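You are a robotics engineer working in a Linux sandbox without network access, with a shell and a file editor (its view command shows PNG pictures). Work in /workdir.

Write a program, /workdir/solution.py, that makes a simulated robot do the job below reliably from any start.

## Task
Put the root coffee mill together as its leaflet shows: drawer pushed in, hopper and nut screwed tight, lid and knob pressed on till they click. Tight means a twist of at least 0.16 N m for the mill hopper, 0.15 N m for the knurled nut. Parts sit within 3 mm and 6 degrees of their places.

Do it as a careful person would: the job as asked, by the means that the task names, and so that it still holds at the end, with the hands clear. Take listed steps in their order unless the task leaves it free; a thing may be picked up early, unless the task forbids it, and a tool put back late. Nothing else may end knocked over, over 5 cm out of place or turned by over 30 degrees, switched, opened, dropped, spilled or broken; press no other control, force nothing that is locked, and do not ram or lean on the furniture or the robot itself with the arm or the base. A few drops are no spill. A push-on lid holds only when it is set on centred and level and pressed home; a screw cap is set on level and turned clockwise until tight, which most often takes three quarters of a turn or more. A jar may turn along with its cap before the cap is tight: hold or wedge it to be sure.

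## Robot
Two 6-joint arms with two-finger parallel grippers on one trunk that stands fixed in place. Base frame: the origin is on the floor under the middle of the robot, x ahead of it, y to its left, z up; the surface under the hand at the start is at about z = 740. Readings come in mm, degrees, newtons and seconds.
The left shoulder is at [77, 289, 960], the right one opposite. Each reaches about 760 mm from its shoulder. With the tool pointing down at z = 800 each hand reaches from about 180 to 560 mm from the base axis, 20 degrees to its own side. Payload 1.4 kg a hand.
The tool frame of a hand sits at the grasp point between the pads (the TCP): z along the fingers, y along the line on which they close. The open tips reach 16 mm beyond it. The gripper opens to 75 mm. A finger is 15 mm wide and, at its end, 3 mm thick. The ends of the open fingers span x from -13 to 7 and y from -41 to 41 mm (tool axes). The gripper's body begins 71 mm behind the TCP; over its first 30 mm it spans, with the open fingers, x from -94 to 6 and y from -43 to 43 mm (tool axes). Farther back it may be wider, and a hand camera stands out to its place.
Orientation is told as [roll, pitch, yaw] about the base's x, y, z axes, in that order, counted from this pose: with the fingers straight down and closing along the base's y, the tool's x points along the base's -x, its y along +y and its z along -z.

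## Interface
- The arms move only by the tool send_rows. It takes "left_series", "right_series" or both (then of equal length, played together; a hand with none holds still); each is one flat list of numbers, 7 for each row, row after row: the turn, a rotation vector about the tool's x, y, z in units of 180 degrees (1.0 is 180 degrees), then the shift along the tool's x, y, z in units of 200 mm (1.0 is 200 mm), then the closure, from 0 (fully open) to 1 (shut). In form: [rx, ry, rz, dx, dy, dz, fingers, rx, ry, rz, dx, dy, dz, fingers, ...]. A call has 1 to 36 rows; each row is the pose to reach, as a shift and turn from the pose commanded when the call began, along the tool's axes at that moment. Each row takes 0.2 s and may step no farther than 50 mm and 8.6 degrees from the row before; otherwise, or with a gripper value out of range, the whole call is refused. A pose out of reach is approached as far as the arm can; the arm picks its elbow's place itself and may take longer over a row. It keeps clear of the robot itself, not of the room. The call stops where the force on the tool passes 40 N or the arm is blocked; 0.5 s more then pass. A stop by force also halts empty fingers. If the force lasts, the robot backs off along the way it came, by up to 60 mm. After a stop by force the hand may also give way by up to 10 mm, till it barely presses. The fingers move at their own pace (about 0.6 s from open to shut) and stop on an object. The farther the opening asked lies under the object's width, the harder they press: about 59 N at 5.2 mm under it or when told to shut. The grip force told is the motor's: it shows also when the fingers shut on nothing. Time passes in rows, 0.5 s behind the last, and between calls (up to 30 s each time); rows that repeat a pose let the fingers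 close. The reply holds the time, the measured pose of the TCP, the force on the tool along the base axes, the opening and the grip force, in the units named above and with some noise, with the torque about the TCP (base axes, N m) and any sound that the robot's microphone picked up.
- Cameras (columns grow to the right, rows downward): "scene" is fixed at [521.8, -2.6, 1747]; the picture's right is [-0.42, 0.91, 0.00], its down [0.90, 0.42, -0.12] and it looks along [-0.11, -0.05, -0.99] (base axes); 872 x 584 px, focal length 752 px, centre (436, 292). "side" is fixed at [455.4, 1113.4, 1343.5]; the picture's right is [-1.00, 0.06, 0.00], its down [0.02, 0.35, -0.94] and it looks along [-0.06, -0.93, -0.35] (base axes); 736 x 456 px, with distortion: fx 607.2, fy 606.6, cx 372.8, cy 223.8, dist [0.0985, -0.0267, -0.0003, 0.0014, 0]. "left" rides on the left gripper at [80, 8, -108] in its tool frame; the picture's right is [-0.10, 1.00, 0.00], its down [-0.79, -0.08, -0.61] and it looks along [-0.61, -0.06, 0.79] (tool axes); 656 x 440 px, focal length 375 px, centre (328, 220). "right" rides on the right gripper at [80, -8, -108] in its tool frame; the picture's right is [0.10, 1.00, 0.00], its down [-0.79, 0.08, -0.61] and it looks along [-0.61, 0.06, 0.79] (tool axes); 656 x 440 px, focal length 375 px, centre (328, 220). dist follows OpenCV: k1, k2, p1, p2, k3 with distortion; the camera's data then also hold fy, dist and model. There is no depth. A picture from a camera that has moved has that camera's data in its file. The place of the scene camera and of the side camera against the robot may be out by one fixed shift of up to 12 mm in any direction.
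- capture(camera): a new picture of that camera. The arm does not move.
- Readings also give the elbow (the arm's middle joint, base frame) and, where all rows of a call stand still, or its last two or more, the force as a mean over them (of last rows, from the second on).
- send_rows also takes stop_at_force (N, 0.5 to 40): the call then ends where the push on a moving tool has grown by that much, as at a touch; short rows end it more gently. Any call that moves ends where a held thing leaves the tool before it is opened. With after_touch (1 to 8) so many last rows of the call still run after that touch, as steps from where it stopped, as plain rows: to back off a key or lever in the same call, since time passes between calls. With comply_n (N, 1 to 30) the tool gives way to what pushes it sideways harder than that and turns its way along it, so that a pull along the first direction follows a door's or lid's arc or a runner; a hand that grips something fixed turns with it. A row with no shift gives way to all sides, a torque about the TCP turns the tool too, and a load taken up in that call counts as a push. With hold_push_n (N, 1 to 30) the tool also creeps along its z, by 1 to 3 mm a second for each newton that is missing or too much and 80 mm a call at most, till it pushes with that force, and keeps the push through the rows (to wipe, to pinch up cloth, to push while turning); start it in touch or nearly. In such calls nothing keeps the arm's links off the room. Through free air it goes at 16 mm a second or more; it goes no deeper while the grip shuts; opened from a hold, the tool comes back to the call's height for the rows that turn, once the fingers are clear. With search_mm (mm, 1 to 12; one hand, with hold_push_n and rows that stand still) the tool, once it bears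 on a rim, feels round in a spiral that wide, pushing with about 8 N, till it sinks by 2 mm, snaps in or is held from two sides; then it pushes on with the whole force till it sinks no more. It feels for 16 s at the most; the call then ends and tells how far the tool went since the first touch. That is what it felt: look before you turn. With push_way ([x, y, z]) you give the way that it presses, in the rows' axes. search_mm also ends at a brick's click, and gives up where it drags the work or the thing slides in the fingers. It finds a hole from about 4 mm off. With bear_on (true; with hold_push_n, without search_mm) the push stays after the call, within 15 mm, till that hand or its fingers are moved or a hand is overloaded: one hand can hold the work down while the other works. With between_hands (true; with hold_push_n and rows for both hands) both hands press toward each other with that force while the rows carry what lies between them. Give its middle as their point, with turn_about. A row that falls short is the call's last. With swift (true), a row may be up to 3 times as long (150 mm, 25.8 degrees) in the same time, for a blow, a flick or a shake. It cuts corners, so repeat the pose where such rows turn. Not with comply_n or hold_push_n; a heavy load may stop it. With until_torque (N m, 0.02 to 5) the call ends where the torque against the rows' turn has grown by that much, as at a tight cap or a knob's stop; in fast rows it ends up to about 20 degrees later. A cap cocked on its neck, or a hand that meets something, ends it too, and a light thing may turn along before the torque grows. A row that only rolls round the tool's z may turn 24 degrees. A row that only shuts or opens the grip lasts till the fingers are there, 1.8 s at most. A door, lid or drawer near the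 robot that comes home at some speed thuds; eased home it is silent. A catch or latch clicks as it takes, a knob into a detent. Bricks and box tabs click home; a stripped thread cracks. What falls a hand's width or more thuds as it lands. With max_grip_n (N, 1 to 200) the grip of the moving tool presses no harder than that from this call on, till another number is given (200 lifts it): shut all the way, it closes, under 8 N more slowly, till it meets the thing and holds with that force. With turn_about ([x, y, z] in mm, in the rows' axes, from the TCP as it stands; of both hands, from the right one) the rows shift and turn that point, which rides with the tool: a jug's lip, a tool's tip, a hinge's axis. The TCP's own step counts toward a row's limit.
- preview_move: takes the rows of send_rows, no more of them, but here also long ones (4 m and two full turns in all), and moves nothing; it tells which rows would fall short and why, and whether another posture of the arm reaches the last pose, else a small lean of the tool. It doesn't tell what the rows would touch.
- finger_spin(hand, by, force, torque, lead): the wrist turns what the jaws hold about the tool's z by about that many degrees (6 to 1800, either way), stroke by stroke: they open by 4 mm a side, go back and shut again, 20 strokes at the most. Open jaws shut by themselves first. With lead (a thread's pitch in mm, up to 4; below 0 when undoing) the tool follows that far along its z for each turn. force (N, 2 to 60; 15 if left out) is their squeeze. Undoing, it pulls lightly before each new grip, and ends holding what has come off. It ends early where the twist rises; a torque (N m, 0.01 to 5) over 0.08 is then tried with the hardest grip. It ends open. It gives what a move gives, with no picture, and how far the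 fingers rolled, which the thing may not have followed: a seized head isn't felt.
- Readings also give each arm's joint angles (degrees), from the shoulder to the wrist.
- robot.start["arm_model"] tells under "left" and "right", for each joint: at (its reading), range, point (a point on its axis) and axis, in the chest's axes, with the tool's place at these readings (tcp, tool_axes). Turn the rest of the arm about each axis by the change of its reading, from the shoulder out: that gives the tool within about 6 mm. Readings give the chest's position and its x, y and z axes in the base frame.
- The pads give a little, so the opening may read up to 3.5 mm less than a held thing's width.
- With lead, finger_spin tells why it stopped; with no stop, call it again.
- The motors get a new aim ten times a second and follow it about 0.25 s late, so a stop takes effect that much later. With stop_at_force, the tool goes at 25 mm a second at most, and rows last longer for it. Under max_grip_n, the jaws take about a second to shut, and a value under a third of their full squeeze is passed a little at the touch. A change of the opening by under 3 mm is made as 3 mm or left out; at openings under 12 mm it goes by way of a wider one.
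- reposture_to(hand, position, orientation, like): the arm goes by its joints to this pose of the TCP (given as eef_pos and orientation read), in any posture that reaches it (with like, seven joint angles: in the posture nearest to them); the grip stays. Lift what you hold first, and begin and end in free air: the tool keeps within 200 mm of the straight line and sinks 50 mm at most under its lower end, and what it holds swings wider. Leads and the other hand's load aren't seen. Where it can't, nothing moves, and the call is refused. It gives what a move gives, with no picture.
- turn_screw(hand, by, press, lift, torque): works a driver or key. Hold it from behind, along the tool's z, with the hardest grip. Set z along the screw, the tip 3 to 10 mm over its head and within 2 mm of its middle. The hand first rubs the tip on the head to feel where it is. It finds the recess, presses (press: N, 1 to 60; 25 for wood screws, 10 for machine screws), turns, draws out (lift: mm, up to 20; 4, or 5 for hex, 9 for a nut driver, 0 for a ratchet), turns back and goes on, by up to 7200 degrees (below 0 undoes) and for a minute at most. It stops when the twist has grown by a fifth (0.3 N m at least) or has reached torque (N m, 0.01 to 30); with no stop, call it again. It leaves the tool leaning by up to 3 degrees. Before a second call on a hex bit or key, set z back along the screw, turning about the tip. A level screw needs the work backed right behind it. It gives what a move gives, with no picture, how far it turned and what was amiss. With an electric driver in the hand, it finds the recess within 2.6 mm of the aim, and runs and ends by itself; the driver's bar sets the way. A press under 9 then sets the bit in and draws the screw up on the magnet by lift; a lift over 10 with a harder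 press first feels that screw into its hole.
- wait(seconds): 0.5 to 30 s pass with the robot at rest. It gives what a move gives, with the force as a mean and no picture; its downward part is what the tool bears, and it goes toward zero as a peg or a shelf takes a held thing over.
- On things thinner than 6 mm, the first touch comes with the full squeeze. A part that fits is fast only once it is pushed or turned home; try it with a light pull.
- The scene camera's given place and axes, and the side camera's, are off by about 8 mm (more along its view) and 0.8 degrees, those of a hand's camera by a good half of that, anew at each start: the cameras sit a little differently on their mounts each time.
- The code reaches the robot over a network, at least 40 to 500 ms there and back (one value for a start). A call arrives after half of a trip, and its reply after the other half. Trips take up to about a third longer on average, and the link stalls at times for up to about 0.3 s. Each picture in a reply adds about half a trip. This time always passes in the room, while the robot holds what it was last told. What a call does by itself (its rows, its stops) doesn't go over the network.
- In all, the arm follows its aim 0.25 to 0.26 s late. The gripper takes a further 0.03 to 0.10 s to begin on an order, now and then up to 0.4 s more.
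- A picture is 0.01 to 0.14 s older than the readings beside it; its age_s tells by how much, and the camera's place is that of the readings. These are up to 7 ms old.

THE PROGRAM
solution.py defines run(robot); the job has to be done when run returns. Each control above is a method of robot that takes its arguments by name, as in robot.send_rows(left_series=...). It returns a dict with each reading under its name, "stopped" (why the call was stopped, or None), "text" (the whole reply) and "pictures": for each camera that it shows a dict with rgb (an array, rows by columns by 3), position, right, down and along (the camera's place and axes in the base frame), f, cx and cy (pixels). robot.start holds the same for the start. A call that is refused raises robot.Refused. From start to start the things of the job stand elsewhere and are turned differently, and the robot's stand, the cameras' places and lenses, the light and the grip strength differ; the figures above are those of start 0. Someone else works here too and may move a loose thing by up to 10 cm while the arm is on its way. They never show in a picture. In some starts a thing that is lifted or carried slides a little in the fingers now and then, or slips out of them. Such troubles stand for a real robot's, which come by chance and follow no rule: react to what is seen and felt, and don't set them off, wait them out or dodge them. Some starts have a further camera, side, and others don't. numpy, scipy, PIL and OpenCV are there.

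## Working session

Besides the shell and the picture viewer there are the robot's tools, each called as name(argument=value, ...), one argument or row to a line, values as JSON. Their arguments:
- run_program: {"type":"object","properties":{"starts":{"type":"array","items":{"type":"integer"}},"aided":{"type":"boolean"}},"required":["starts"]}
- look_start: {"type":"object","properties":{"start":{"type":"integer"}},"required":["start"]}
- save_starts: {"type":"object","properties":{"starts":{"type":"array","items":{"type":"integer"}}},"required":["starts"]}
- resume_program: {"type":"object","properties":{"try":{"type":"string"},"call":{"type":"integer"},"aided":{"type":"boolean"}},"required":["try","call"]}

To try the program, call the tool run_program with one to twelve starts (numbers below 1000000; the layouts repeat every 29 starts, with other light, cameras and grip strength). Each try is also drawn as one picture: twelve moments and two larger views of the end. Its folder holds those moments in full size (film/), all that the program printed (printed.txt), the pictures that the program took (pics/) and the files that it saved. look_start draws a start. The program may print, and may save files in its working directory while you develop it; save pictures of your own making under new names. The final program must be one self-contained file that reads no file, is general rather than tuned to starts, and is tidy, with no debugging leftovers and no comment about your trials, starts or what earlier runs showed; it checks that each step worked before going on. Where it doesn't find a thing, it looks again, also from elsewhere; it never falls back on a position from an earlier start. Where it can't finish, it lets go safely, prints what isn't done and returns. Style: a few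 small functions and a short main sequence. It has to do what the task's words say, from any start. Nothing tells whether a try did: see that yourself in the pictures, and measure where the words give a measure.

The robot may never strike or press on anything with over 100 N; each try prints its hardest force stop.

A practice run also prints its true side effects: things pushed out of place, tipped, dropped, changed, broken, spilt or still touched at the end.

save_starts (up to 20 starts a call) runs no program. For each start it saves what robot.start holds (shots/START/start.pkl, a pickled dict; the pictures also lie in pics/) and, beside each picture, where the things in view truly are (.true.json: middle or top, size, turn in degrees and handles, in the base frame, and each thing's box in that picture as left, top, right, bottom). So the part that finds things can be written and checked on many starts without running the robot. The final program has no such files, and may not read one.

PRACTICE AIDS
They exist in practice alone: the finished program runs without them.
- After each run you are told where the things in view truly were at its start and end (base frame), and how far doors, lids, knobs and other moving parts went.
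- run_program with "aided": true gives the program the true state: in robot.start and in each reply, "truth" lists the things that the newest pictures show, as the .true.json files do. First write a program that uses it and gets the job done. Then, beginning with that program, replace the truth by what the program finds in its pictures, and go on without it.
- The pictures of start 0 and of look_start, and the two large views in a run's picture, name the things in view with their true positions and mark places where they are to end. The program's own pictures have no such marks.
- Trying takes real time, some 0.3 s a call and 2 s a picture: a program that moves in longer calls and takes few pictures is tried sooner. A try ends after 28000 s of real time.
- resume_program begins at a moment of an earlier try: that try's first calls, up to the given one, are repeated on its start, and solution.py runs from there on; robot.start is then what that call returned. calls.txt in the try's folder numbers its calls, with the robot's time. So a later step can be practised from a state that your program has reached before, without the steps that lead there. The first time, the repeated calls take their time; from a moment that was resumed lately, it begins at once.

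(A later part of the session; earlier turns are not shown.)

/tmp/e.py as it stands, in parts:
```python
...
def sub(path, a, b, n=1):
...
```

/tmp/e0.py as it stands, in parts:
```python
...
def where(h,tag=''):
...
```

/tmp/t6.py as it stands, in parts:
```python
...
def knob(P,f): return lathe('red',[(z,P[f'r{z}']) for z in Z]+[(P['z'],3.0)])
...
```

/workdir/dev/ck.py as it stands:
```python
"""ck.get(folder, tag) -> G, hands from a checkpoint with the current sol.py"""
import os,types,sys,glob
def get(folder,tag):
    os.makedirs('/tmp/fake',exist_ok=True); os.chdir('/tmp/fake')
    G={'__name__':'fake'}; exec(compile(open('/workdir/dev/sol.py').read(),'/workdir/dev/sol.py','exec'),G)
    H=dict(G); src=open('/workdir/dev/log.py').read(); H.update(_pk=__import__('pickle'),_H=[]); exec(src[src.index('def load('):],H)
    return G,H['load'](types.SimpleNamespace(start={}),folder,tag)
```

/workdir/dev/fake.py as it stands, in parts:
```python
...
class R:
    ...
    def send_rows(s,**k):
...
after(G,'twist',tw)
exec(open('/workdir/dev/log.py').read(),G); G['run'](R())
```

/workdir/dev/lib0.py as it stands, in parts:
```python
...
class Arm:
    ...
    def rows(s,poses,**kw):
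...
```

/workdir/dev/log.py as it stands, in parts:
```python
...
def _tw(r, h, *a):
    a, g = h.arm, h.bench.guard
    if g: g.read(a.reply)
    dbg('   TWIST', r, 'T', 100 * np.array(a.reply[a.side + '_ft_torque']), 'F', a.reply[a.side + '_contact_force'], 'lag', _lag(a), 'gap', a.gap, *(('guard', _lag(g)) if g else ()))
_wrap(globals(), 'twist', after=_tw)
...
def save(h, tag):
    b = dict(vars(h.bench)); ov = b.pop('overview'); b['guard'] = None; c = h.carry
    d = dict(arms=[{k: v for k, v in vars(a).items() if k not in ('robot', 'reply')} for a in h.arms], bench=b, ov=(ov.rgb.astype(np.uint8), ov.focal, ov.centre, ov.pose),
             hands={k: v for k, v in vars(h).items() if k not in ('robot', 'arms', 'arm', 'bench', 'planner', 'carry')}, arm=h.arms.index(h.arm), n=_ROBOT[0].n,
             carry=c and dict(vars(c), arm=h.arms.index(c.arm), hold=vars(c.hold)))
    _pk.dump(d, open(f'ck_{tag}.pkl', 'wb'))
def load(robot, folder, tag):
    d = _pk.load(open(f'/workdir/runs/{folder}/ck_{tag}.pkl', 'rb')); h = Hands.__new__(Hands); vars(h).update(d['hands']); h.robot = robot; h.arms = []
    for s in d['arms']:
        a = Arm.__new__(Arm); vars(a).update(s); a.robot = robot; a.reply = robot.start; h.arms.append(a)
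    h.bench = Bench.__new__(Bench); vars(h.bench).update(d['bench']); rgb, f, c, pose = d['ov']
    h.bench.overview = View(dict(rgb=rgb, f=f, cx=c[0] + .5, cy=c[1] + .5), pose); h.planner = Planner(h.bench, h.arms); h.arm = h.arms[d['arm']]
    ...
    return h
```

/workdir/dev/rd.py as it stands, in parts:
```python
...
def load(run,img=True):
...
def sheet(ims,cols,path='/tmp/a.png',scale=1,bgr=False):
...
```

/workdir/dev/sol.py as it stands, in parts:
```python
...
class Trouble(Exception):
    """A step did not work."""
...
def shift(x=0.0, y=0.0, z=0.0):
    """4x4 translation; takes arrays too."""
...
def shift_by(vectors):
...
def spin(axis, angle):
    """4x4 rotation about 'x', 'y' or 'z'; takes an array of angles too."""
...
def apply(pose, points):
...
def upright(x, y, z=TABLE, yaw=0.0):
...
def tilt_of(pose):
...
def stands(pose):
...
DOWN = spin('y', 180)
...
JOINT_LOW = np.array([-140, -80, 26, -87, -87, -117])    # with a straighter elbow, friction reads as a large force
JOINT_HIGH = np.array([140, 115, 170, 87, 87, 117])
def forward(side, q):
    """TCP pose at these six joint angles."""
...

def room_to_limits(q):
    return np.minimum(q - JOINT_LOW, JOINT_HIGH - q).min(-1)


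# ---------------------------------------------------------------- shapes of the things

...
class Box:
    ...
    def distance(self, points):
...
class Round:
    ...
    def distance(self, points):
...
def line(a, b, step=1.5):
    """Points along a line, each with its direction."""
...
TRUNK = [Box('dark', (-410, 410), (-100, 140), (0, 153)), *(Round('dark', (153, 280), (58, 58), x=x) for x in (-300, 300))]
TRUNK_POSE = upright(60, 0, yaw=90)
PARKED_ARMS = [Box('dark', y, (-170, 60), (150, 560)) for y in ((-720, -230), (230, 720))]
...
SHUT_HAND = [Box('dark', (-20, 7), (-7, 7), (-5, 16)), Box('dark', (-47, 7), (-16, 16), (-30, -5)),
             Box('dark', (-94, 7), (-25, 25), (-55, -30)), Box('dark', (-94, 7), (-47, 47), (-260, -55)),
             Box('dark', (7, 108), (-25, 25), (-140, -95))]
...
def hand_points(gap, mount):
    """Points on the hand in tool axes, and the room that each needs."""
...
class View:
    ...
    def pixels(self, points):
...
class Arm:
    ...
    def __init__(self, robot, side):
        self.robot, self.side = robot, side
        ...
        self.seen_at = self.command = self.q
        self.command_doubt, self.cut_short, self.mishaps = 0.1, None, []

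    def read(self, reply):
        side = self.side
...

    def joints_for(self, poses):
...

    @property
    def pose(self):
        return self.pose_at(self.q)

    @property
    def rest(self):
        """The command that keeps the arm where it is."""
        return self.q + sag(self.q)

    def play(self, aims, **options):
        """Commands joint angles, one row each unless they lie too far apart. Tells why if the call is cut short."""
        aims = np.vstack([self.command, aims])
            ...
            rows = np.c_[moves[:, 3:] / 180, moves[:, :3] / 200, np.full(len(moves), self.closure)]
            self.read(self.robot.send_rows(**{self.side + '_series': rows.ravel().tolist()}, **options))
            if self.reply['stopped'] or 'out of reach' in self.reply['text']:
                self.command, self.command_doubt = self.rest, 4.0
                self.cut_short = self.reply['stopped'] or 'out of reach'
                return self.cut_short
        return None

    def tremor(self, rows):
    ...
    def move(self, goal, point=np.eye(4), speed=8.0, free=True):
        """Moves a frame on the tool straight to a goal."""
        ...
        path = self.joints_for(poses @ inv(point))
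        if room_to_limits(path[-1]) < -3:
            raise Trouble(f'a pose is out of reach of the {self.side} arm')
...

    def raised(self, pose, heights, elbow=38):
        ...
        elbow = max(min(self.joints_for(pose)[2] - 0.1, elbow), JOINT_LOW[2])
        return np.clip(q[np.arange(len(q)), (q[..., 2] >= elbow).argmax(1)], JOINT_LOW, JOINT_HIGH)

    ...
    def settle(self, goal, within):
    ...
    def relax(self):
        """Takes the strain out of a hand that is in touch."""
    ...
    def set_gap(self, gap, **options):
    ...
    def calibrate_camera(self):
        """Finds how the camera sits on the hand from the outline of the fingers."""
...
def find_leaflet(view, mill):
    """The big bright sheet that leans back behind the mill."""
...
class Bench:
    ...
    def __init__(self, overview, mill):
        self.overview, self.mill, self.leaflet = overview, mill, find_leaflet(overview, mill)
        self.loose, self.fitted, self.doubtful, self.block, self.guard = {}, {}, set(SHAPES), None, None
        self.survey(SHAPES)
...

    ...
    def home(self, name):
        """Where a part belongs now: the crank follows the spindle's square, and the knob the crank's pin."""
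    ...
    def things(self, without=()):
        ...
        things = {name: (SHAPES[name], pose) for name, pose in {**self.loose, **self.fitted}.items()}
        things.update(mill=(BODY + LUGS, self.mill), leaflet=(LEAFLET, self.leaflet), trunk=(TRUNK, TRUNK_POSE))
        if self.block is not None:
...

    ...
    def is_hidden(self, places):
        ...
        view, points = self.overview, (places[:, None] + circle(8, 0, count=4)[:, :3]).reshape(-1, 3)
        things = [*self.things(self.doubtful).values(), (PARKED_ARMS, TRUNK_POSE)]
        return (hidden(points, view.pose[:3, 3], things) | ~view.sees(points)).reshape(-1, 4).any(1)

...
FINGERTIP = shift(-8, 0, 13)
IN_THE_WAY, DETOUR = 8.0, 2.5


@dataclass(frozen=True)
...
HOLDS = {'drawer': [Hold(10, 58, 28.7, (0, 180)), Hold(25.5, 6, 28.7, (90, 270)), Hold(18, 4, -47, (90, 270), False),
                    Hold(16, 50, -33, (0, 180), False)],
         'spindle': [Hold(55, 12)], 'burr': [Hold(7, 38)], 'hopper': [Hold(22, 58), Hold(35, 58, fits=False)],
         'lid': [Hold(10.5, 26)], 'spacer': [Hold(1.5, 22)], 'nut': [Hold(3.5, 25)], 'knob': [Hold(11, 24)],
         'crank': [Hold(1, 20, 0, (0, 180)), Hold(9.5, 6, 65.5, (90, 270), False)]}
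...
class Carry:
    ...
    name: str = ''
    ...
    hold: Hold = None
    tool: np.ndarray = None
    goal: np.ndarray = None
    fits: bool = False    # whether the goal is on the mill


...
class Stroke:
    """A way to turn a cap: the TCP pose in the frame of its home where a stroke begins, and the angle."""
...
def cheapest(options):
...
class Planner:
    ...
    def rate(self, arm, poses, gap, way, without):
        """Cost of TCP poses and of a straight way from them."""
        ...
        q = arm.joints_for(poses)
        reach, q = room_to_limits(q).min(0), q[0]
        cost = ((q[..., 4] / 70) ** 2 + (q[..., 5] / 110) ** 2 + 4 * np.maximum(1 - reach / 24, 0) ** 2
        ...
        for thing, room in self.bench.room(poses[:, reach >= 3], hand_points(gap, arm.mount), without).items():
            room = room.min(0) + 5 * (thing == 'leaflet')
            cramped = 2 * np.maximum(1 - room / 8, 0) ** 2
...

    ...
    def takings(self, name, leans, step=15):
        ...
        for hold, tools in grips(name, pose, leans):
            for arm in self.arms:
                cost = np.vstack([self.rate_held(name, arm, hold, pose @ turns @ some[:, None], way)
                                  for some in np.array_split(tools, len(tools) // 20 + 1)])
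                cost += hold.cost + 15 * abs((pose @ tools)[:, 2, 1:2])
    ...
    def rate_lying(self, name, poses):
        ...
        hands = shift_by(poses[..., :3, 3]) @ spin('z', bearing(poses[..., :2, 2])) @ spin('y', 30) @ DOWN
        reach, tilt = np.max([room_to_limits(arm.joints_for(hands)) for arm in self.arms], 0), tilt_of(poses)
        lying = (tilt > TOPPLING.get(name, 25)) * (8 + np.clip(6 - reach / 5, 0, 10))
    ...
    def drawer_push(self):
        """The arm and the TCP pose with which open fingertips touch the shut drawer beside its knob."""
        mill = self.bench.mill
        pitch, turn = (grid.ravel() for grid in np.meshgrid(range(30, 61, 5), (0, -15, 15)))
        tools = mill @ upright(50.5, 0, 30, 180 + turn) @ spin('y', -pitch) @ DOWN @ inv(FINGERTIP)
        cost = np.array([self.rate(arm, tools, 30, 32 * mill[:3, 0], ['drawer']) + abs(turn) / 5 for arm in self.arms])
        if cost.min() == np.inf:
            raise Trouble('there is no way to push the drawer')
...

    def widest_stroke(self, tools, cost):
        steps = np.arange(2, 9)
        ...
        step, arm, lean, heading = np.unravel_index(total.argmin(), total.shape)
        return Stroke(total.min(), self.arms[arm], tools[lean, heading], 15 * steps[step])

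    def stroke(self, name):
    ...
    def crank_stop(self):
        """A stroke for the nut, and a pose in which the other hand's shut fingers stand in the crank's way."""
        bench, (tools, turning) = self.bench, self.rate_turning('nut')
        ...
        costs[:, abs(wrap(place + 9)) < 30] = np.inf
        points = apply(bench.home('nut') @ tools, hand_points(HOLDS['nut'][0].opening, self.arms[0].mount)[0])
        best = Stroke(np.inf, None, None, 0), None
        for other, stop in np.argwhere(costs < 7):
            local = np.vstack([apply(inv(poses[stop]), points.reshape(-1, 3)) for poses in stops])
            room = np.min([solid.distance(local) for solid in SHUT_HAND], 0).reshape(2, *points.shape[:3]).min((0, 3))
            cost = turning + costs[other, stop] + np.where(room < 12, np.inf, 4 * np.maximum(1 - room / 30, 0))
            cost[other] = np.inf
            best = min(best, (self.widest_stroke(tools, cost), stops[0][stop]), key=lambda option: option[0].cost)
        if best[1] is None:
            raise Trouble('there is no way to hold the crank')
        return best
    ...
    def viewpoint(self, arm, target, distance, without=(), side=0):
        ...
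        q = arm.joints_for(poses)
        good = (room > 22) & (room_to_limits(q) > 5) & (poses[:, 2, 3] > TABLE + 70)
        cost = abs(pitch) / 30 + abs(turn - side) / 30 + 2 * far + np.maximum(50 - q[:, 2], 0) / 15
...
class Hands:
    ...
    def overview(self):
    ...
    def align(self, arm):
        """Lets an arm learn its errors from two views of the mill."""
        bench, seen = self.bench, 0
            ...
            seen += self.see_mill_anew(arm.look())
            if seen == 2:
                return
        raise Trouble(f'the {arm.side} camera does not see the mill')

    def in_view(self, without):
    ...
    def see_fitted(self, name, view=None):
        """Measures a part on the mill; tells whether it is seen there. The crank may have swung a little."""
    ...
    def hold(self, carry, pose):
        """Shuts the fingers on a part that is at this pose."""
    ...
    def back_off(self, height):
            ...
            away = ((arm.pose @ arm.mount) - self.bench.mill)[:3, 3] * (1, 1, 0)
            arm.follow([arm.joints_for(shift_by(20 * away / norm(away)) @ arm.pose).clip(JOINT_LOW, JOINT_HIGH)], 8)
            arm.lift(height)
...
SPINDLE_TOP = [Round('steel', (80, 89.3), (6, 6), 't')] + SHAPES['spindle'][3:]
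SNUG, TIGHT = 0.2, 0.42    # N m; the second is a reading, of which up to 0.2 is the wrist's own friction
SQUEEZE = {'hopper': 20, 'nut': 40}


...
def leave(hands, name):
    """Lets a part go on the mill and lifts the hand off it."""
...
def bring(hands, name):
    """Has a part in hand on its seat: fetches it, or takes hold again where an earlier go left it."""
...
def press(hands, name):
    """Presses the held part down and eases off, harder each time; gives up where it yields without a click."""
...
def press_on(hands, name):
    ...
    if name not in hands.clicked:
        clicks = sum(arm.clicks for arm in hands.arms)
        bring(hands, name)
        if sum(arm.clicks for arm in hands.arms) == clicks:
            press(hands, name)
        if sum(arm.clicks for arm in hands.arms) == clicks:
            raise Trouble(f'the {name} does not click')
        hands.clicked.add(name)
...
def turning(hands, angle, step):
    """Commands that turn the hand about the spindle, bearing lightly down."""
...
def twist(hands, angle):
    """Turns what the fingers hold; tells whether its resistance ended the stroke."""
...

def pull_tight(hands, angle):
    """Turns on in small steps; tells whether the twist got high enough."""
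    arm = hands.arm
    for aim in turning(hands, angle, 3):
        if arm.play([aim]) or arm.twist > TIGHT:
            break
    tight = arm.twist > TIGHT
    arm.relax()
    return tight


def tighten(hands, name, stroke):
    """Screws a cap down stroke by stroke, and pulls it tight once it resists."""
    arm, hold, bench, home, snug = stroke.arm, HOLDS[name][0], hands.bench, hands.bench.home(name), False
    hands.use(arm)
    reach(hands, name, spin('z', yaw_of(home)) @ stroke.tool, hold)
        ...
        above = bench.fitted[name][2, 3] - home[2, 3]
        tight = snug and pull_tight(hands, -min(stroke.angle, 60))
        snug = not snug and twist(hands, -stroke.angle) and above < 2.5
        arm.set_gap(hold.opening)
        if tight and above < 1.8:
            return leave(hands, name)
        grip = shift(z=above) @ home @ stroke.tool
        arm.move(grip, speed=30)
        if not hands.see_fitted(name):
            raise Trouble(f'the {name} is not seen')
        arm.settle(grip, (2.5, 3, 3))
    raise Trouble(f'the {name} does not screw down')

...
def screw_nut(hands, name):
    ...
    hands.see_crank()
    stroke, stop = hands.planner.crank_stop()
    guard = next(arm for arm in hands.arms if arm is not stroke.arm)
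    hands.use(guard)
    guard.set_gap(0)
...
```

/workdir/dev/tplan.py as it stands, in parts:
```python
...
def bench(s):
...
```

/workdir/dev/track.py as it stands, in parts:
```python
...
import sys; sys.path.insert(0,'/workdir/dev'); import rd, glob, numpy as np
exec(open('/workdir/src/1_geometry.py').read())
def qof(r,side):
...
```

View /workdir/runs/037_start21/film/11_2099s.png

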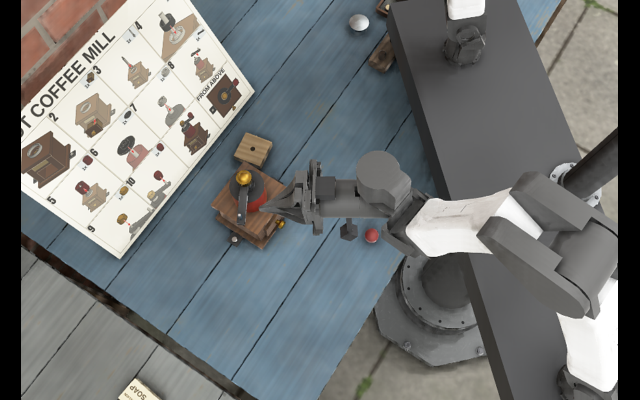

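```bash
cd /workdir/dev; python3 - <<'E'
import sys,re,glob; sys.path.insert(0,'/workdir/dev')
import rd, numpy as np
np.set_printoptions(precision=1,suppress=True,linewidth=170)
for r,a,b in (('037_start21',672,760),('037_start5',534,552)):
    L=rd.load('/workdir/runs/'+r,False)
    for k in range(a,min(b,len(L))):
        n,kw,o=L[k]
        if 'right_series' in kw and len(kw['right_series'])>14:
            q=np.delete(o['right_joint angles'],2); T=np.array(o['right_ft_torque']); ax=np.array([-np.sin(np.radians(q[0])),np.cos(np.radians(q[0])),0])
            print(k,q,round(T@ax,2),np.array(o['right_eef_pos']),'R' if 'out of reach' in o['text'] else '')
E
```

```text
673 [ 26.4  49.9  38.1  76.1  85.4 -31.1] -0.35 [507.2 -88.  955.5] 
674 [ 26.5  41.1  36.7  77.6  85.4 -31.1] -1.11 [ 499.5  -91.3 1034.3] R
676 [ 26.7  41.   38.2  77.6  85.5 -30.8] -1.15 [ 496.2  -91.6 1027. ] 
677 [ 26.6  40.6  37.3  77.2  85.5 -30.8] -1.29 [ 499.3  -90.9 1035.6] R
678 [ 26.6  40.9  37.5  77.7  85.3 -31. ] -1.05 [ 496.6  -91.5 1031.4] 
679 [ 24.9  33.9  47.1  79.9  85.3 -32.4] -0.42 [ 466.5 -121.8 1036. ] 
680 [ 24.9  35.1  41.1  78.8  85.4 -32.6] -1.03 [ 485.4 -114.1 1058.4] R
682 [ 24.9  35.8  40.7  79.1  85.4 -32.4] -0.91 [ 485.7 -114.  1054.5] 
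683 [ 24.9  35.5  41.3  78.9  85.4 -32.4] -0.98 [ 484.8 -113.9 1053.2] R
684 [ 24.8  35.1  41.9  79.3  85.3 -32.6] -0.88 [ 481.6 -116.1 1053.5] 
685 [ 23.2  30.   49.7  80.6  85.1 -34.2] -0.4 [ 459.  -140.8 1051. ] 
686 [ 23.2  30.6  42.8  79.9  85.3 -34.2] -0.81 [ 476.2 -133.3 1082.1] R
688 [ 23.1  31.9  41.8  79.9  85.2 -34.2] -0.89 [ 480.2 -132.2 1077.9] 
689 [ 22.9  31.8  42.2  80.1  85.4 -34.6] -0.87 [ 480.4 -135.5 1076.4] R
690 [ 22.8  30.8  41.1  79.9  86.3 -34.7] -0.94 [ 481.8 -137.9 1089.8] 
691 [ 20.9  26.2  51.1  81.4  85.  -36.7] -0.4 [ 454.1 -161.9 1071.2] 
692 [ 20.7  26.1  45.8  81.3  85.5 -36.8] -0.72 [ 465.  -160.9 1098.9] R
694 [ 20.6  26.   46.8  81.3  86.1 -37.3] -0.68 [ 464.2 -164.  1094.3] 
695 [ 20.9  26.   46.8  81.1  85.5 -36.7] -0.79 [ 463.5 -160.  1094.3] R
696 [ 21.1  26.5  46.3  81.3  84.9 -36.5] -0.64 [ 463.4 -156.8 1092.7] 
697 [ 18.8  22.6  52.3  82.1  85.  -38.7] -0.44 [ 448.1 -181.4 1089.1] 
698 [ 18.6  22.8  49.1  82.1  85.4 -38.8] -0.69 [ 454.9 -181.7 1103.8] R
699 [ 18.5  22.5  49.6  82.2  86.1 -39.2] -0.62 [ 454.  -185.4 1104.1] 
700 [  1.1  17.7  55.   83.2  87.2 -33.2] -0.52 [ 441.4 -308.8 1106.3] R
702 [  1.1  17.   55.7  83.2  87.5 -32.8] -0.56 [ 438.3 -309.4 1107.4] 
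703 [  1.1  17.1  55.6  83.2  87.4 -32.8] -0.5 [ 438.5 -309.3 1107.5] R
704 [  1.3  16.3  56.7  83.2  87.3 -32.5] -0.52 [ 434.3 -307.4 1106.5] 
705 [ -1.9  15.   57.9  83.4  86.9 -35.7] -0.39 [ 428.6 -329.1 1108.9] 
706 [ -2.1  15.   56.7  83.5  87.1 -36.1] -0.46 [ 430.2 -331.  1114.5] R
708 [ -2.3  14.2  56.6  83.5  87.7 -36.4] -0.48 [ 427.8 -334.4 1120.6] 
709 [ -2.2  14.1  56.7  83.5  87.6 -36.4] -0.43 [ 428.  -333.3 1120.6] R
710 [ -2.2  14.4  56.7  83.5  87.3 -36.2] -0.46 [ 428.7 -332.3 1118.4] 
711 [ -5.5  12.1  59.   83.8  86.7 -39.6] -0.35 [ 416.  -352.5 1121.1] 
712 [ -5.7  12.1  57.7  83.9  87.2 -39.7] -0.46 [ 417.4 -355.9 1127.7] R
714 [ -5.8  11.5  57.7  83.9  87.9 -40.2] -0.43 [ 415.7 -358.4 1131.9] 
715 [ -5.8  11.5  57.5  83.8  87.6 -40.1] -0.51 [ 416.  -357.3 1132.8] R
716 [ -5.6  11.6  57.5  83.8  87.  -39.8] -0.39 [ 416.9 -354.6 1131.7] 
717 [ -9.4  10.3  58.8  84.1  86.6 -43.4] -0.37 [ 407.2 -378.3 1132.5] 
718 [ -9.2  10.3  59.   84.1  86.6 -43.4] -0.44 [ 407.3 -376.7 1132.1] R
720 [ -9.1  10.2  59.7  84.1  86.2 -43.2] -0.38 [ 406.  -374.7 1128.3] 
721 [ -9.   10.2  59.4  84.   86.1 -43.1] -0.43 [ 407.  -373.6 1130.4] R
722 [ -9.   10.6  59.2  84.1  85.8 -42.7] -0.4 [ 408.2 -372.9 1128.9] 
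723 [-12.4   8.7  61.6  84.4  85.2 -46.6] -0.31 [ 395.1 -391.8 1127.6] 
724 [-12.2   8.7  61.7  84.3  85.1 -46.5] -0.35 [ 395.1 -390.5 1127.4] R
534 [ 19.4  50.5  42.9  75.2  80.  -55.2] -0.04 [ 529.7 -142.2  929.1] 
538 [ 19.3  53.7  29.   82.6  80.  -55.3] -0.29 [ 539.8 -139.4  964.7] 
539 [ 19.3  49.8  29.9  83.4  80.  -55.3] -0.5 [ 533.  -141.6  992.1] R
541 [ 19.6  39.4  49.   75.4  80.3 -54.8] 0.1 [ 509.9 -148.   989.3] 
542 [ 19.5  46.3  26.4  82.3  80.1 -55.4] -0.55 [ 540.8 -137.8 1040.8] 
543 [ 17.   41.8  30.7  84.1  80.3 -54.4] -0.35 [ 526.  -165.5 1053.9] R
545 [ 16.8  33.7  45.7  78.   80.3 -54.8] 0.08 [ 508.9 -172.6 1048.4] 
546 [ 17.   38.8  29.2  83.7  80.3 -54.3] -0.31 [ 524.  -165.3 1086.4] 
547 [-60.3   1.3  73.9  88.   89.2 -11.2] 0.04 [ 191.1 -542.5 1101.9] R
549 [-60.4   0.3  75.   87.6  89.7 -10.5] 0.08 [ 188.5 -540.2 1101.7] 
550 [-60.1   6.   60.6  87.2  89.4 -10.4] -0.03 [ 212.1 -576.9 1140.3] 
551 [-75.3  -9.9  94.8  80.3  89.8  -0.3] 0.0 [ 119.1 -524.5 1057.7] 
```

```bash
cd /workdir/dev; python3 - <<'E'
import pickle,glob,numpy as np
np.set_printoptions(precision=1,suppress=True,linewidth=170)
for r in sorted(glob.glob('/workdir/runs/037_*')):
    for t in (4,7):
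        try: d=pickle.load(open(f'{r}/ck_{t}.pkl','rb'))
        except FileNotFoundError: continue
        if t==7 or '21' in r: print(r[-7:],t,d['arms'][0]['errors'],d['arms'][1]['errors'])
E
```

```text
start10 7 [  1.1  -0.4   0.2  -5.5  -2.8   1.5 -40.8  -2.5   1.4] [ 0.2  0.2  1.   2.  -0.6 -0.8 -7.6 -3.6 -0.1]
start13 7 [ 0.2  0.9 -0.6  2.1 -0.2  0.5  2.8 33.4  1.1] [-0.2 -0.4  1.3 -2.6  0.2  0.2 -8.6 31.2  2.2]
start14 7 [ 0.1 -0.1  0.9 -0.4  1.1  1.2 -0.9 -4.1  0.6] [-0.2 -0.5  1.1 -0.8  0.5 -1.7 -1.5 -0.5 -0.2]
start17 7 [  0.2  -0.4   0.8  -2.5  -0.8  -4.7 -13.9  -2.9   2. ] [-0.2  0.2  1.3  0.8 -0.3 -2.7 -2.3 -5.1 -0.3]
start18 7 [  0.3   0.1   0.2  -2.1   0.5  -2.2 -15.2  -7.1   0.3] [ 0.  -0.2  0.3 -0.4 -0.1  0.3 -4.3 -7.2 -0.7]
start19 7 [ 0.1 -0.3  0.5 -1.7 -0.9  1.4 -6.6  7.9  0.4] [-0.6  0.3  0.9  3.2 -0.   2.4  7.9  8.6  0.4]
start21 4 [ 0.2 -0.   0.6 -0.8 -0.7  0.5 -5.7 -1.  -0.3] [-0.2  0.9 -0.8  6.1 -0.3 -2.7 15.7 -2.1 -2.7]
start21 7 [ 0.   0.7  0.  -0.7 -0.6  0.6 -6.7  0.1  2. ] [-0.1  0.5  0.3  5.4 -0.4 -2.7 16.  -2.  -3.1]
start26 7 [ -1.1   0.2   0.1   1.    2.1  -2.7 -10.5   2.5  -0.7] [ -0.1  -0.6   1.1   0.1   0.2  -2.9 -14.8   1.   -0.5]
_start5 7 [ -0.2   0.1   0.1   0.5   2.5  -1.3  21.6 -13.5   0.7] [ -0.7  -0.5   0.3   2.6   2.1  -0.   34.4 -12.6  -5.3]
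_start8 7 [  0.4   0.2   0.8  -2.   -0.2  -2.8  14.4 -11.1   1.2] [  0.4  -0.4   1.1  -0.5  -0.4   0.5  23.5 -13.8   0.2]
```

```bash
cd /workdir; cat /tmp/e.py; cat > /tmp/p1.py <<'E'
import sys; sys.path.insert(0,'/tmp')
from e import sub
G,S,A,B,P,H,J=('/workdir/src/'+n+'.py' for n in ('1_geometry','2_shapes','4_arm','5_bench','6_plan','7_hands','8_job'))
sub(G,'''def room_to_limits(q):
    return np.minimum(q - JOINT_LOW, JOINT_HIGH - q).min(-1)


''','') if open(G).read().count('def room_to_limits(q):\n    return np.minimum(q - JOINT_LOW, JOINT_HIGH - q).min(-1)\n\n\n') else sub(G,'''

def room_to_limits(q):
    return np.minimum(q - JOINT_LOW, JOINT_HIGH - q).min(-1)
''','')
sub(A,'''        self.command_doubt, self.cut_short, self.mishaps = 0.1, None, []
''','''        self.command_doubt, self.cut_short, self.mishaps = 0.1, None, []
        self.other, self.caution = None, np.zeros(6)
''')
sub(A,'''    def play(self, aims, **options):''','''    @property
    def limits(self):
        """The range of the readings. A joint that truly lies beyond its reading meets its stop earlier."""
        beyond = 1.7 * self.errors[:6]
        return JOINT_LOW + np.maximum(-beyond, 0) + self.caution, JOINT_HIGH - np.maximum(beyond, 0) - self.caution

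    def room_to_limits(self, q):
        low, high = self.limits
        return np.minimum(q - low, high - q).min(-1)

    def play(self, aims, **options):''')
sub(A,'''            self.read(self.robot.send_rows(**{self.side + '_series': rows.ravel().tolist()}, **options))
            if self.reply['stopped'] or 'out of reach' in self.reply['text']:
                self.command, self.command_doubt = self.rest, 4.0
                self.cut_short = self.reply['stopped'] or 'out of reach'
                return self.cut_short
        return None
''','''            reply = self.robot.send_rows(**{self.side + '_series': rows.ravel().tolist()}, **options)
            self.read(reply)
            self.other.read(reply)
            if reply['stopped'] or 'out of reach' in reply['text']:
                for arm in (self, self.other) if reply['stopped'] else (self,):
                    arm.command, arm.command_doubt = arm.rest, 4.0
                self.caution[3:] = min(self.caution[3] + 3 * ('at its end' in reply['text']), 12)
                self.cut_short = reply['stopped'] or 'out of reach'
                return self.cut_short
        return None
''')
sub(A,"if room_to_limits(path[-1]) < -3:","if self.room_to_limits(path[-1]) < -3:")
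sub(A,"argmax(1)], JOINT_LOW, JOINT_HIGH)","argmax(1)], *self.limits)")
sub(P,"reach, q = room_to_limits(q).min(0), q[0]","reach, q = arm.room_to_limits(q).min(0), q[0]")
sub(P,"np.max([room_to_limits(arm.joints_for(hands)) for arm in self.arms], 0), tilt_of(poses)","np.max([arm.room_to_limits(arm.joints_for(hands)) for arm in self.arms], 0), tilt_of(poses)")
sub(P,"(room_to_limits(q) > 5)","(arm.room_to_limits(q) > 5)")
sub(H,".clip(JOINT_LOW, JOINT_HIGH)",".clip(*arm.limits)")
sub(H,'''        for arm in self.arms:
            arm.calibrate_camera()
''','''        self.arms[0].other, self.arms[1].other = self.arms[::-1]
        for arm in self.arms:
            arm.calibrate_camera()
''')
# trunk
sub(B,'''        self.overview, self.mill, self.leaflet = overview, mill, find_leaflet(overview, mill)
''','''        self.overview, self.mill, self.leaflet, self.trunk = overview, mill, find_leaflet(overview, mill), TRUNK_POSE
''')
sub(B,"trunk=(TRUNK, TRUNK_POSE))","trunk=(TRUNK, self.trunk))")
sub(B,"(PARKED_ARMS, TRUNK_POSE)","(PARKED_ARMS, self.trunk)")
sub(H,'''            if seen == 2:
                return
''','''            if seen == 2:
                bench.trunk = shift_by((arm.pose - forward(arm.side, arm.q))[:3, 3]) @ TRUNK_POSE
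                return
''')
sub(H,'''"""Lets an arm learn its errors from two views of the mill."""''','''"""Lets an arm learn its errors from two views of the mill, and with them where the robot stands."""''')
sub(P,"room = room.min(0) + 5 * (thing == 'leaflet')","room = room.min(0) - WARINESS.get(thing, 0)")
sub(P,"IN_THE_WAY, DETOUR = 8.0, 2.5\n","IN_THE_WAY, DETOUR = 8.0, 2.5\nWARINESS = {'trunk': 12, 'leaflet': -5}    # more or less room than usual\n")
# drawer push
sub(P,'''        """The arm and the TCP pose with which open fingertips touch the shut drawer beside its knob."""
        mill = self.bench.mill
        pitch, turn = (grid.ravel() for grid in np.meshgrid(range(30, 61, 5), (0, -15, 15)))
        tools = mill @ upright(50.5, 0, 30, 180 + turn) @ spin('y', -pitch) @ DOWN @ inv(FINGERTIP)
        cost = np.array([self.rate(arm, tools, 30, 32 * mill[:3, 0], ['drawer']) + abs(turn) / 5 for arm in self.arms])
''','''        """The arm and the TCP pose with which open fingers touch the shut drawer: its front, or sideways its knob."""
        mill = self.bench.mill
        pitch, turn = (grid.ravel() for grid in np.meshgrid(range(30, 61, 5), (0, -15, 15)))
        tools, extra = [upright(50.5, 0, 30, 180 + turn) @ spin('y', -pitch) @ DOWN @ inv(FINGERTIP)], [abs(turn) / 5]
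        for sign in (-1, 1):
            pitch = np.arange(0, 41, 5)
            tools.append(upright(67.5, 0, 29, 90 * sign) @ spin('y', -pitch) @ DOWN @ shift(5, -20 * sign, -3))
            extra.append(2 + pitch / 20)
        tools, extra = mill @ np.vstack(tools), np.hstack(extra)
        cost = np.array([self.rate(arm, tools, 30, 45 * mill[:3, 0], ['drawer']) + extra for arm in self.arms])
''')
# nut
sub(P,'''    tool: np.ndarray
    angle: float
''','''    tool: np.ndarray
    angle: float
    stop: np.ndarray = None    # the other hand's TCP pose, if it has to stop the crank
''')
sub(P,'''    def widest_stroke(self, tools, cost):''','''    def widest_stroke(self, tools, cost, stop=None):''')
sub(P,"tools[lean, heading], 15 * steps[step])","tools[lean, heading], 15 * steps[step], stop)")
sub(P,'''        """A stroke for the nut, and a pose in which the other hand's shut fingers stand in the crank's way."""''','''        """A stroke for the nut with the other hand's shut fingers in the crank's way, but not in the camera's."""''')
sub(P,'''        points = apply(bench.home('nut') @ tools, hand_points(HOLDS['nut'][0].opening, self.arms[0].mount)[0])
        best = Stroke(np.inf, None, None, 0), None
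''','''        points, needed = hand_points(HOLDS['nut'][0].opening, self.arms[0].mount)
        sight = line(points[-1], (0, 0, 10), 20)[:, :3]
        points, needed = apply(bench.home('nut') @ tools, np.vstack([points, sight])), np.r_[needed, 0 * sight[:, 0]]
        best = Stroke(np.inf, None, None, 0)
''')
sub(P,'''            room = np.min([solid.distance(local) for solid in SHUT_HAND], 0).reshape(2, *points.shape[:3]).min((0, 3))
            cost = turning + costs[other, stop] + np.where(room < 12, np.inf, 4 * np.maximum(1 - room / 30, 0))
            cost[other] = np.inf
            best = min(best, (self.widest_stroke(tools, cost), stops[0][stop]), key=lambda option: option[0].cost)
        if best[1] is None:
''','''            distance = np.min([solid.distance(local) for solid in SHUT_HAND], 0).reshape(2, *points.shape[:3])
            room = (distance - needed).min((0, 3))
            cost = turning + costs[other, stop] + np.where(room < 8, np.inf, 4 * np.maximum(1 - room / 26, 0))
            cost[other] = np.inf
            best = cheapest([best, self.widest_stroke(tools, cost, stops[0][stop])])
        if best.cost == np.inf:
''')
sub(J,'''SNUG, TIGHT = 0.2, 0.42    # N m; the second is a reading, of which up to 0.2 is the wrist's own friction
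SQUEEZE = {'hopper': 20, 'nut': 40}
''','''SNUG, TIGHT = 0.2, 0.26    # N m beyond the wrist's own friction
SQUEEZE = {'hopper': 20, 'nut': 200}
''')
sub(J,'''        clicks = sum(arm.clicks for arm in hands.arms)
        bring(hands, name)
        if sum(arm.clicks for arm in hands.arms) == clicks:
            press(hands, name)
        if sum(arm.clicks for arm in hands.arms) == clicks:
''','''        clicks = hands.arm.clicks
        bring(hands, name)
        if hands.arm.clicks == clicks:
            press(hands, name)
        if hands.arm.clicks == clicks:
''')
sub(J,'''def pull_tight(hands, angle):
    """Turns on in small steps; tells whether the twist got high enough."""
    arm = hands.arm
    for aim in turning(hands, angle, 3):
        if arm.play([aim]) or arm.twist > TIGHT:
            break
    tight = arm.twist > TIGHT
    arm.relax()
    return tight
''','''def pull_tight(hands, angle, friction):
    """Turns on in small steps; tells whether the twist got high enough, three times in a row or once by far."""
    arm, twists, tight = hands.arm, [0, 0], False
    for aim in turning(hands, angle, 3):
        stopped = arm.play([aim])
        twists.append(arm.twist - friction)
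        tight = max(np.mean(twists[-3:]), twists[-1] - 0.08) > TIGHT
        if stopped or tight:
            break
    arm.relax()
    return tight
''')
sub(J,'''    arm, hold, bench, home, snug = stroke.arm, HOLDS[name][0], hands.bench, hands.bench.home(name), False
''','''    arm, hold, bench, home = stroke.arm, HOLDS[name][0], hands.bench, hands.bench.home(name)
    snug, frictions = False, [0.12]
''')
sub(J,'''        tight = snug and pull_tight(hands, -min(stroke.angle, 60))
        snug = not snug and twist(hands, -stroke.angle) and above < 2.5
        arm.set_gap(hold.opening)
        if tight and above < 1.8:
            return leave(hands, name)
        grip = shift(z=above) @ home @ stroke.tool
        arm.move(grip, speed=30)
        if not hands.see_fitted(name):
            raise Trouble(f'the {name} is not seen')
        arm.settle(grip, (2.5, 3, 3))
''','''        tight = snug and pull_tight(hands, -stroke.angle, np.median(frictions))
        snug = not snug and twist(hands, -stroke.angle) and above < 2.5
        frictions += [arm.twist] * int(above > 2.5 and not arm.cut_short)
        arm.set_gap(hold.opening)
        if tight and above < 1.8:
            return leave(hands, name)
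        if bench.guard:
            bench.guard.settle(stroke.stop, (5, 4, 4))
        grip = shift(z=max(above - 1.5, -0.5)) @ home @ stroke.tool
        arm.move(grip, speed=30)
        if not hands.see_fitted(name):
            raise Trouble(f'the {name} is not seen')
        arm.settle(grip, (2.5, 2.3, 3))
''')
sub(J,'''    stroke, stop = hands.planner.crank_stop()
    guard = next(arm for arm in hands.arms if arm is not stroke.arm)
''','''    stroke = hands.planner.crank_stop()
    guard, stop = stroke.arm.other, stroke.stop
''')
L='/workdir/dev/log.py'
sub(L,"    if g: g.read(a.reply)\n","")
sub(L,"if k not in ('robot', 'reply')}","if k not in ('robot', 'reply', 'other')}")
sub(L,"a.robot = robot; a.reply = robot.start; h.arms.append(a)","a.robot = robot; a.reply = robot.start; h.arms.append(a); vars(a).setdefault('caution', np.zeros(6))\n    h.arms[0].other, h.arms[1].other = h.arms[::-1]; d['bench'].setdefault('trunk', TRUNK_POSE)")
E
python3 /tmp/p1.py; grep -n "room_to_limits" src/*.py dev/*.py | grep -v "sol.py" | cut -c1-110; tail -c 300 src/1_geometry.py
```

```text
import re
def sub(path, a, b, n=1):
    s=open(path).read(); assert s.count(a)>=1, (path,a); assert n==0 or s.count(a)==n, (path,a,s.count(a)); open(path,'w').write(s.replace(a,b))
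src/4_arm.py:77:    def room_to_limits(self, q):
src/4_arm.py:135:        if self.room_to_limits(path[-1]) < -3:
src/6_plan.py:113:        reach, q = arm.room_to_limits(q).min(0), q[0]
src/6_plan.py:202:        reach, tilt = np.max([arm.room_to_limits(arm.joints_for(hands)) for arm in self.arms
src/6_plan.py:394:        good = (room > 22) & (arm.room_to_limits(q) > 5) & (poses[:, 2, 3] > TABLE + 70)
dev/drop.py:19:        if room_to_limits(arm.joints_for(T)) > 4 and min(h.bench.room(T[None], hand_points(75, 
dev/t7.py:9:        q=arm.joints_for(T); ok=room_to_limits(q)>2
)
    hand = spin('y', np.degrees(lean)) @ local
    return np.stack([base, shoulder, elbow, 180 - shoulder - elbow - np.degrees(lean),
                     np.degrees(np.arcsin(np.clip(local[..., 1, 2], -1, 1))),
                     np.degrees(np.arctan2(hand[..., 0, 1], -hand[..., 0, 0]))], -1)
```

```bash
cd /workdir; python3 - <<'E'
import sys; sys.path.insert(0,'/tmp')
from e import sub
J='/workdir/src/8_job.py'
sub(J,"        frictions += [arm.twist] * int(above > 2.5 and not arm.cut_short)\n","        if above > 2.5 and not arm.cut_short:\n            frictions.append(arm.twist)\n")
sub('/workdir/dev/drop.py',"if room_to_limits(","if arm.room_to_limits(")
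E
dev/build.sh dev/log.py; cd dev; grep "STEP\|CARRY\|TROUBLE\|EXAM\|INSPECT" ../runs/037_start7/dbg.txt | cut -c1-140 | head -50; grep "STEP\|CARRY\|TROUBLE\|EXAM\|INSPECT" ../runs/037_start13/dbg.txt | cut -c1-140 | head -40;  grep "CARRY\|TROUBLE\|EXAM\|INSPECT" ../runs/037_start18/dbg.txt | cut -c1-140 | head -14; cat where.py dry.py
```

```text
[17] t=65 STEP slide_in drawer
[17] CARRY drawer right pitch 30 30 cost 3.5 tip 10 SEAT
[61] t=193 STEP set_on spindle
[61] CARRY spindle right pitch 30 30 cost 1.9 tip 55 SEAT
[90] t=293 STEP set_on burr
[90] CARRY burr right pitch 38 38 cost 3.7 tip 7 SEAT
[124] t=375 STEP screw_hopper hopper
[124] CARRY hopper left pitch 53 53 cost 6.5 tip 22 SEAT
[238] t=725 STEP press_on lid
[238] CARRY lid right pitch 30 30 cost 2.5 tip 10 SEAT
[251] TROUBLE a pose is out of reach of the right arm
[265]    EXAM lid True [ 378.5 -291.8  748.9] -> [ 383.1 -288.5  748.9] tilt 0
[265] CARRY lid right pitch 38 38 cost 2.7 tip 10 SEAT
[307] t=944 STEP set_on spacer
[307] CARRY spacer right pitch 53 53 cost 142.6 tip 2 ('aside', array([411.7,  25.3]), 0)
[315] CARRY spacer right pitch 53 53 cost 113.5 tip 2 ('aside', array([ 435.7, -478.7]), 0)
[323] CARRY spacer right pitch 53 53 cost 115.2 tip 2 ('aside', array([ 459.7, -142.7]), 0)
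[336] TROUBLE the fingers missed the spacer
[348]    EXAM spacer True [675.4 -95.4 744.5] -> [672.8 -97.8 744.5] tilt 0
[348] TROUBLE there is no way to take the spacer
[353] TROUBLE there is no way to take the spacer
[357] TROUBLE there is no way to take the spacer
[361] TROUBLE there is no way to take the spacer
[365] TROUBLE there is no way to take the spacer
[365] t=1120 STEP let_go hands
[17] t=67 STEP slide_in drawer
[26]    EXAM knob True [619.2 -53.7 755.3] -> [620.1 -47.9 752.8] tilt 72
[26] CARRY drawer left pitch 30 30 cost 2.2 tip 10 SEAT
[66] t=218 STEP set_on spindle
[66] CARRY spindle right pitch 23 23 cost 1.4 tip 55 SEAT
[105] t=359 STEP set_on burr
[105] CARRY burr right pitch 30 30 cost 2.6 tip 7 SEAT
[134] t=440 STEP screw_hopper hopper
[134] CARRY hopper left pitch 45 45 cost 4.0 tip 22 SEAT
[228] t=774 STEP press_on lid
[228] CARRY lid right pitch 30 30 cost 1.7 tip 10 SEAT
[278] t=923 STEP set_on spacer
[278] CARRY spacer right pitch 30 30 cost 2.3 tip 2 SEAT
[312] t=1015 STEP set_crank crank
[318] CARRY crank left pitch 45 45 cost 4.0 tip 1 SEAT
[355] t=1162 STEP screw_nut nut
[355] CARRY nut right pitch 30 30 cost 1.9 tip 4 SEAT
[538] t=1815 STEP press_knob knob
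[579] CARRY knob right pitch 48 -22 cost 103.6 tip 8 ('aside', array([ 294.5, -276.3]), 6)
[587] TROUBLE a pose is out of reach of the right arm
[590] TROUBLE the right arm did not arrive: out of reach
[603]    EXAM knob True [620.4 -53.1 757. ] -> [620.  -47.7 752.8] tilt 72
[606] TROUBLE there is no way to take the knob
[611] TROUBLE there is no way to take the knob
[616] TROUBLE there is no way to take the knob
[621] TROUBLE there is no way to take the knob
[626] TROUBLE there is no way to take the knob
[626] t=2098 STEP let_go hands
[31]    EXAM lid True [ 556.  -262.5  748.9] -> [ 556.  -262.6  748.9] tilt 0
[31] CARRY drawer left pitch 35 35 cost 7.2 tip 16 ('aside', array([ 342.4, -193.8]), 0)
[50] CARRY burr right pitch 13 13 cost 4.8 tip 7 ('aside', array([ 486.3, -289.6]), 0)
[55]    INSPECT burr False
[64]    EXAM burr True [459.1   6.4 748. ] -> [461.1   6.1 748. ] tilt 0
[64] CARRY drawer right pitch 0 0 cost 2.0 tip 10 SEAT
[129] CARRY spindle right pitch 23 23 cost 1.0 tip 55 SEAT
[160] CARRY burr right pitch 23 23 cost 2.1 tip 7 SEAT
[191] CARRY hopper right pitch 63 63 cost 14.8 tip 35 ('aside', array([390.3, -25.6]), 0)
[202] TROUBLE the right hand is held up
[207] CARRY hopper right pitch 63 63 cost 14.8 tip 35 ('aside', array([414.3, -49.6]), 0)
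[216] TROUBLE the right arm did not arrive: out of reach
[222] CARRY hopper right pitch 63 63 cost 17.3 tip 35 ('aside', array([438.3, -73.6]), 0)
[242] CARRY hopper right pitch 23 23 cost 1.1 tip 22 SEAT
"""where.py RUN x y z a b [max]: crops of hand pictures around a base point"""
import sys,pickle,glob,cv2,numpy as np; sys.path.insert(0,'/workdir/dev'); import rd, ov
p=sorted(glob.glob(f'/workdir/runs/{sys.argv[1]}*'))[0]; P=np.array([*map(float,sys.argv[2:5]),1]); a,b=map(int,sys.argv[5:7]); mx=int((sys.argv+[24])[7])
L=rd.load(p,False); V={f['n']:f['view'] for f in ov.fits(p)}; ims=[]
for n,v in V.items():
    if a<=n<=b and L[n][2]['pictures']:
        pc=list(L[n][2]['pictures'].values())[0]; l=np.linalg.inv(v)@P
        if l[2]<20: continue
        u=l[:2]/l[2]*pc['f']+(pc['cx'],pc['cy'])
        if 5<u[0]<650 and 5<u[1]<435: ims.append((n,pc,u,l[2]))
print([i[0] for i in ims]); ims=ims[::len(ims)//mx+1]; out=[]
for n,pc,u,d in ims:
    im=cv2.imdecode(np.frombuffer(pc['rgb'],np.uint8),1); z=200/(140*pc['f']/d)
    im=cv2.warpAffine(im,np.array([[z,0,100-z*u[0]],[0,z,100-z*u[1]]]),(200,200),flags=cv2.INTER_CUBIC); cv2.putText(im,str(n),(3,14),0,0.5,(255,255,255),1); out.append(im)
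rd.sheet(out,6,bgr=True)
"""dry.py starts: the planner alone through the whole job"""
from tplan import *
import os
pit=lambda T:np.degrees(np.arctan2(-T[2,0],-T[2,2]))
for s in map(int,sys.argv[1:]):
    if not os.path.exists(f'/workdir/shots/{s}/bench.pkl'): continue
    b,P=bench(s); t0=time.time(); out=f'{s:2d} {b.mill[0,3]:.0f},{b.mill[1,3]:.0f},{yaw_of(b.mill):.0f}'; rnd=np.random.default_rng(s)
    for n in SHAPES:
        try:
            if n=='knob':
                d=P.handy_crank_direction(); out+=f' | dir {d}'; b.fitted['crank']=b.about_axis(d)@b.mill@HOMES['crank']
            for k in range(6):
                c=P.next_carry(n); e=min(c.arm.joints_for(p@c.tool)[2] for p in (b.loose[c.name],c.goal))
                if not c.fits or c.cost>8 or e<40 or n=='knob': out+=f' | {c.name[:4]}{"" if c.fits else "~"} {c.arm.side[0]}{pit(c.goal@c.tool):.0f} c{c.cost:.0f} e{e:.0f}'
                if not c.fits: b.put(c.name,c.goal)
                else: break
        except Trouble as e: out+=' | !!'+str(e)
        del b.loose[n]; b.fitted[n]=b.home(n) if n!='crank' else c.goal
        if n=='spindle': b.fitted[n]=b.fitted[n]@spin('z',rnd.uniform(0,90))
        try:
            if n=='drawer': P.drawer_push()
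            if n=='hopper': P.stroke(n)
            if n=='nut': P.stroke(n); b.fitted['crank']=b.fitted['crank']@spin('z',-45); P.crank_stop()
        except Trouble as e: out+=' | !!'+str(e)
    print(out,f'{time.time()-t0:.0f}s',flush=True)
```

```bash
cd /workdir/dev; python3 - <<'E'
import sys; sys.path.insert(0,'/workdir/dev')
import ck, rd, numpy as np, cv2
ims=[]
for r in ('037_start7','037_start13','037_start18'):
    G,h=ck.get(r,'0'); b=h.bench
    print(r,'mill',b.mill[:2,3].round(),round(G['yaw_of'](b.mill)),{n:(G['inv'](b.mill)@p)[:2,3].round().tolist() for n,p in b.loose.items()},b.doubtful,'leaflet',(G['inv'](b.mill)@b.leaflet)[:2,3].round())
    u=b.overview.pixels(b.mill[None,:3,3])[0].astype(int); im=np.pad(b.overview.rgb.astype(np.uint8),((200,200),(200,200),(0,0)))
    ims.append(im[u[1]+200-130:u[1]+200+170,u[0]+200-150:u[0]+200+150])
rd.sheet(ims,3,scale=1.5)
E
cat tplan.py
```

```text
037_start7 mill [ 572. -103.] 135 {'knob': [220.0, -40.0], 'burr': [100.0, -71.0], 'hopper': [28.0, -159.0], 'nut': [259.0, 145.0], 'drawer': [62.0, 136.0], 'lid': [9.0, 280.0], 'crank': [238.0, -132.0], 'spindle': [-47.0, 177.0], 'spacer': [-80.0, -75.0]} set() leaflet [-120.   50.]
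037_start13 mill [526. -43.] 135 {'lid': [185.0, 77.0], 'burr': [-54.0, 188.0], 'hopper': [3.0, -186.0], 'drawer': [115.0, -157.0], 'spindle': [34.0, 167.0], 'nut': [81.0, 106.0], 'crank': [165.0, 275.0], 'spacer': [56.0, 279.0]} {'knob'} leaflet [-138.   10.]
037_start18 mill [ 526. -154.] 135 {'knob': [237.0, -64.0], 'nut': [121.0, -149.0], 'drawer': [74.0, -218.0], 'spacer': [219.0, 217.0], 'hopper': [-121.0, -202.0], 'crank': [102.0, 68.0], 'burr': [133.0, -18.0], 'spindle': [-40.0, 192.0]} {'lid'} leaflet [-165.    5.]
"""tplan.py starts: seat plans (drawer push, strokes, crank stop) on the saved benches"""
import sys,json,time; sys.path.insert(0,'/workdir/dev')
from sol import *; import rd,pickle,types
def bench(s):
    st=pickle.load(open(f'/workdir/shots/{s}/start.pkl','rb')); mill,leaf,T,vp=pickle.load(open(f'/workdir/shots/{s}/bench.pkl','rb'))
    b=Bench.__new__(Bench); b.mill,b.leaflet,b.loose,b.fitted,b.block,b.guard,b.overview=mill,leaf,{},{},None,None,View(st['pictures']['scene'],vp)
    b.doubtful=set()
    for n in T: b.put(n,T[n])
    r=types.SimpleNamespace(start=st); return b,Planner(b,[Arm(r,'left'),Arm(r,'right')])
pitch=lambda T:np.degrees(np.arccos(-T[2,2]))
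```

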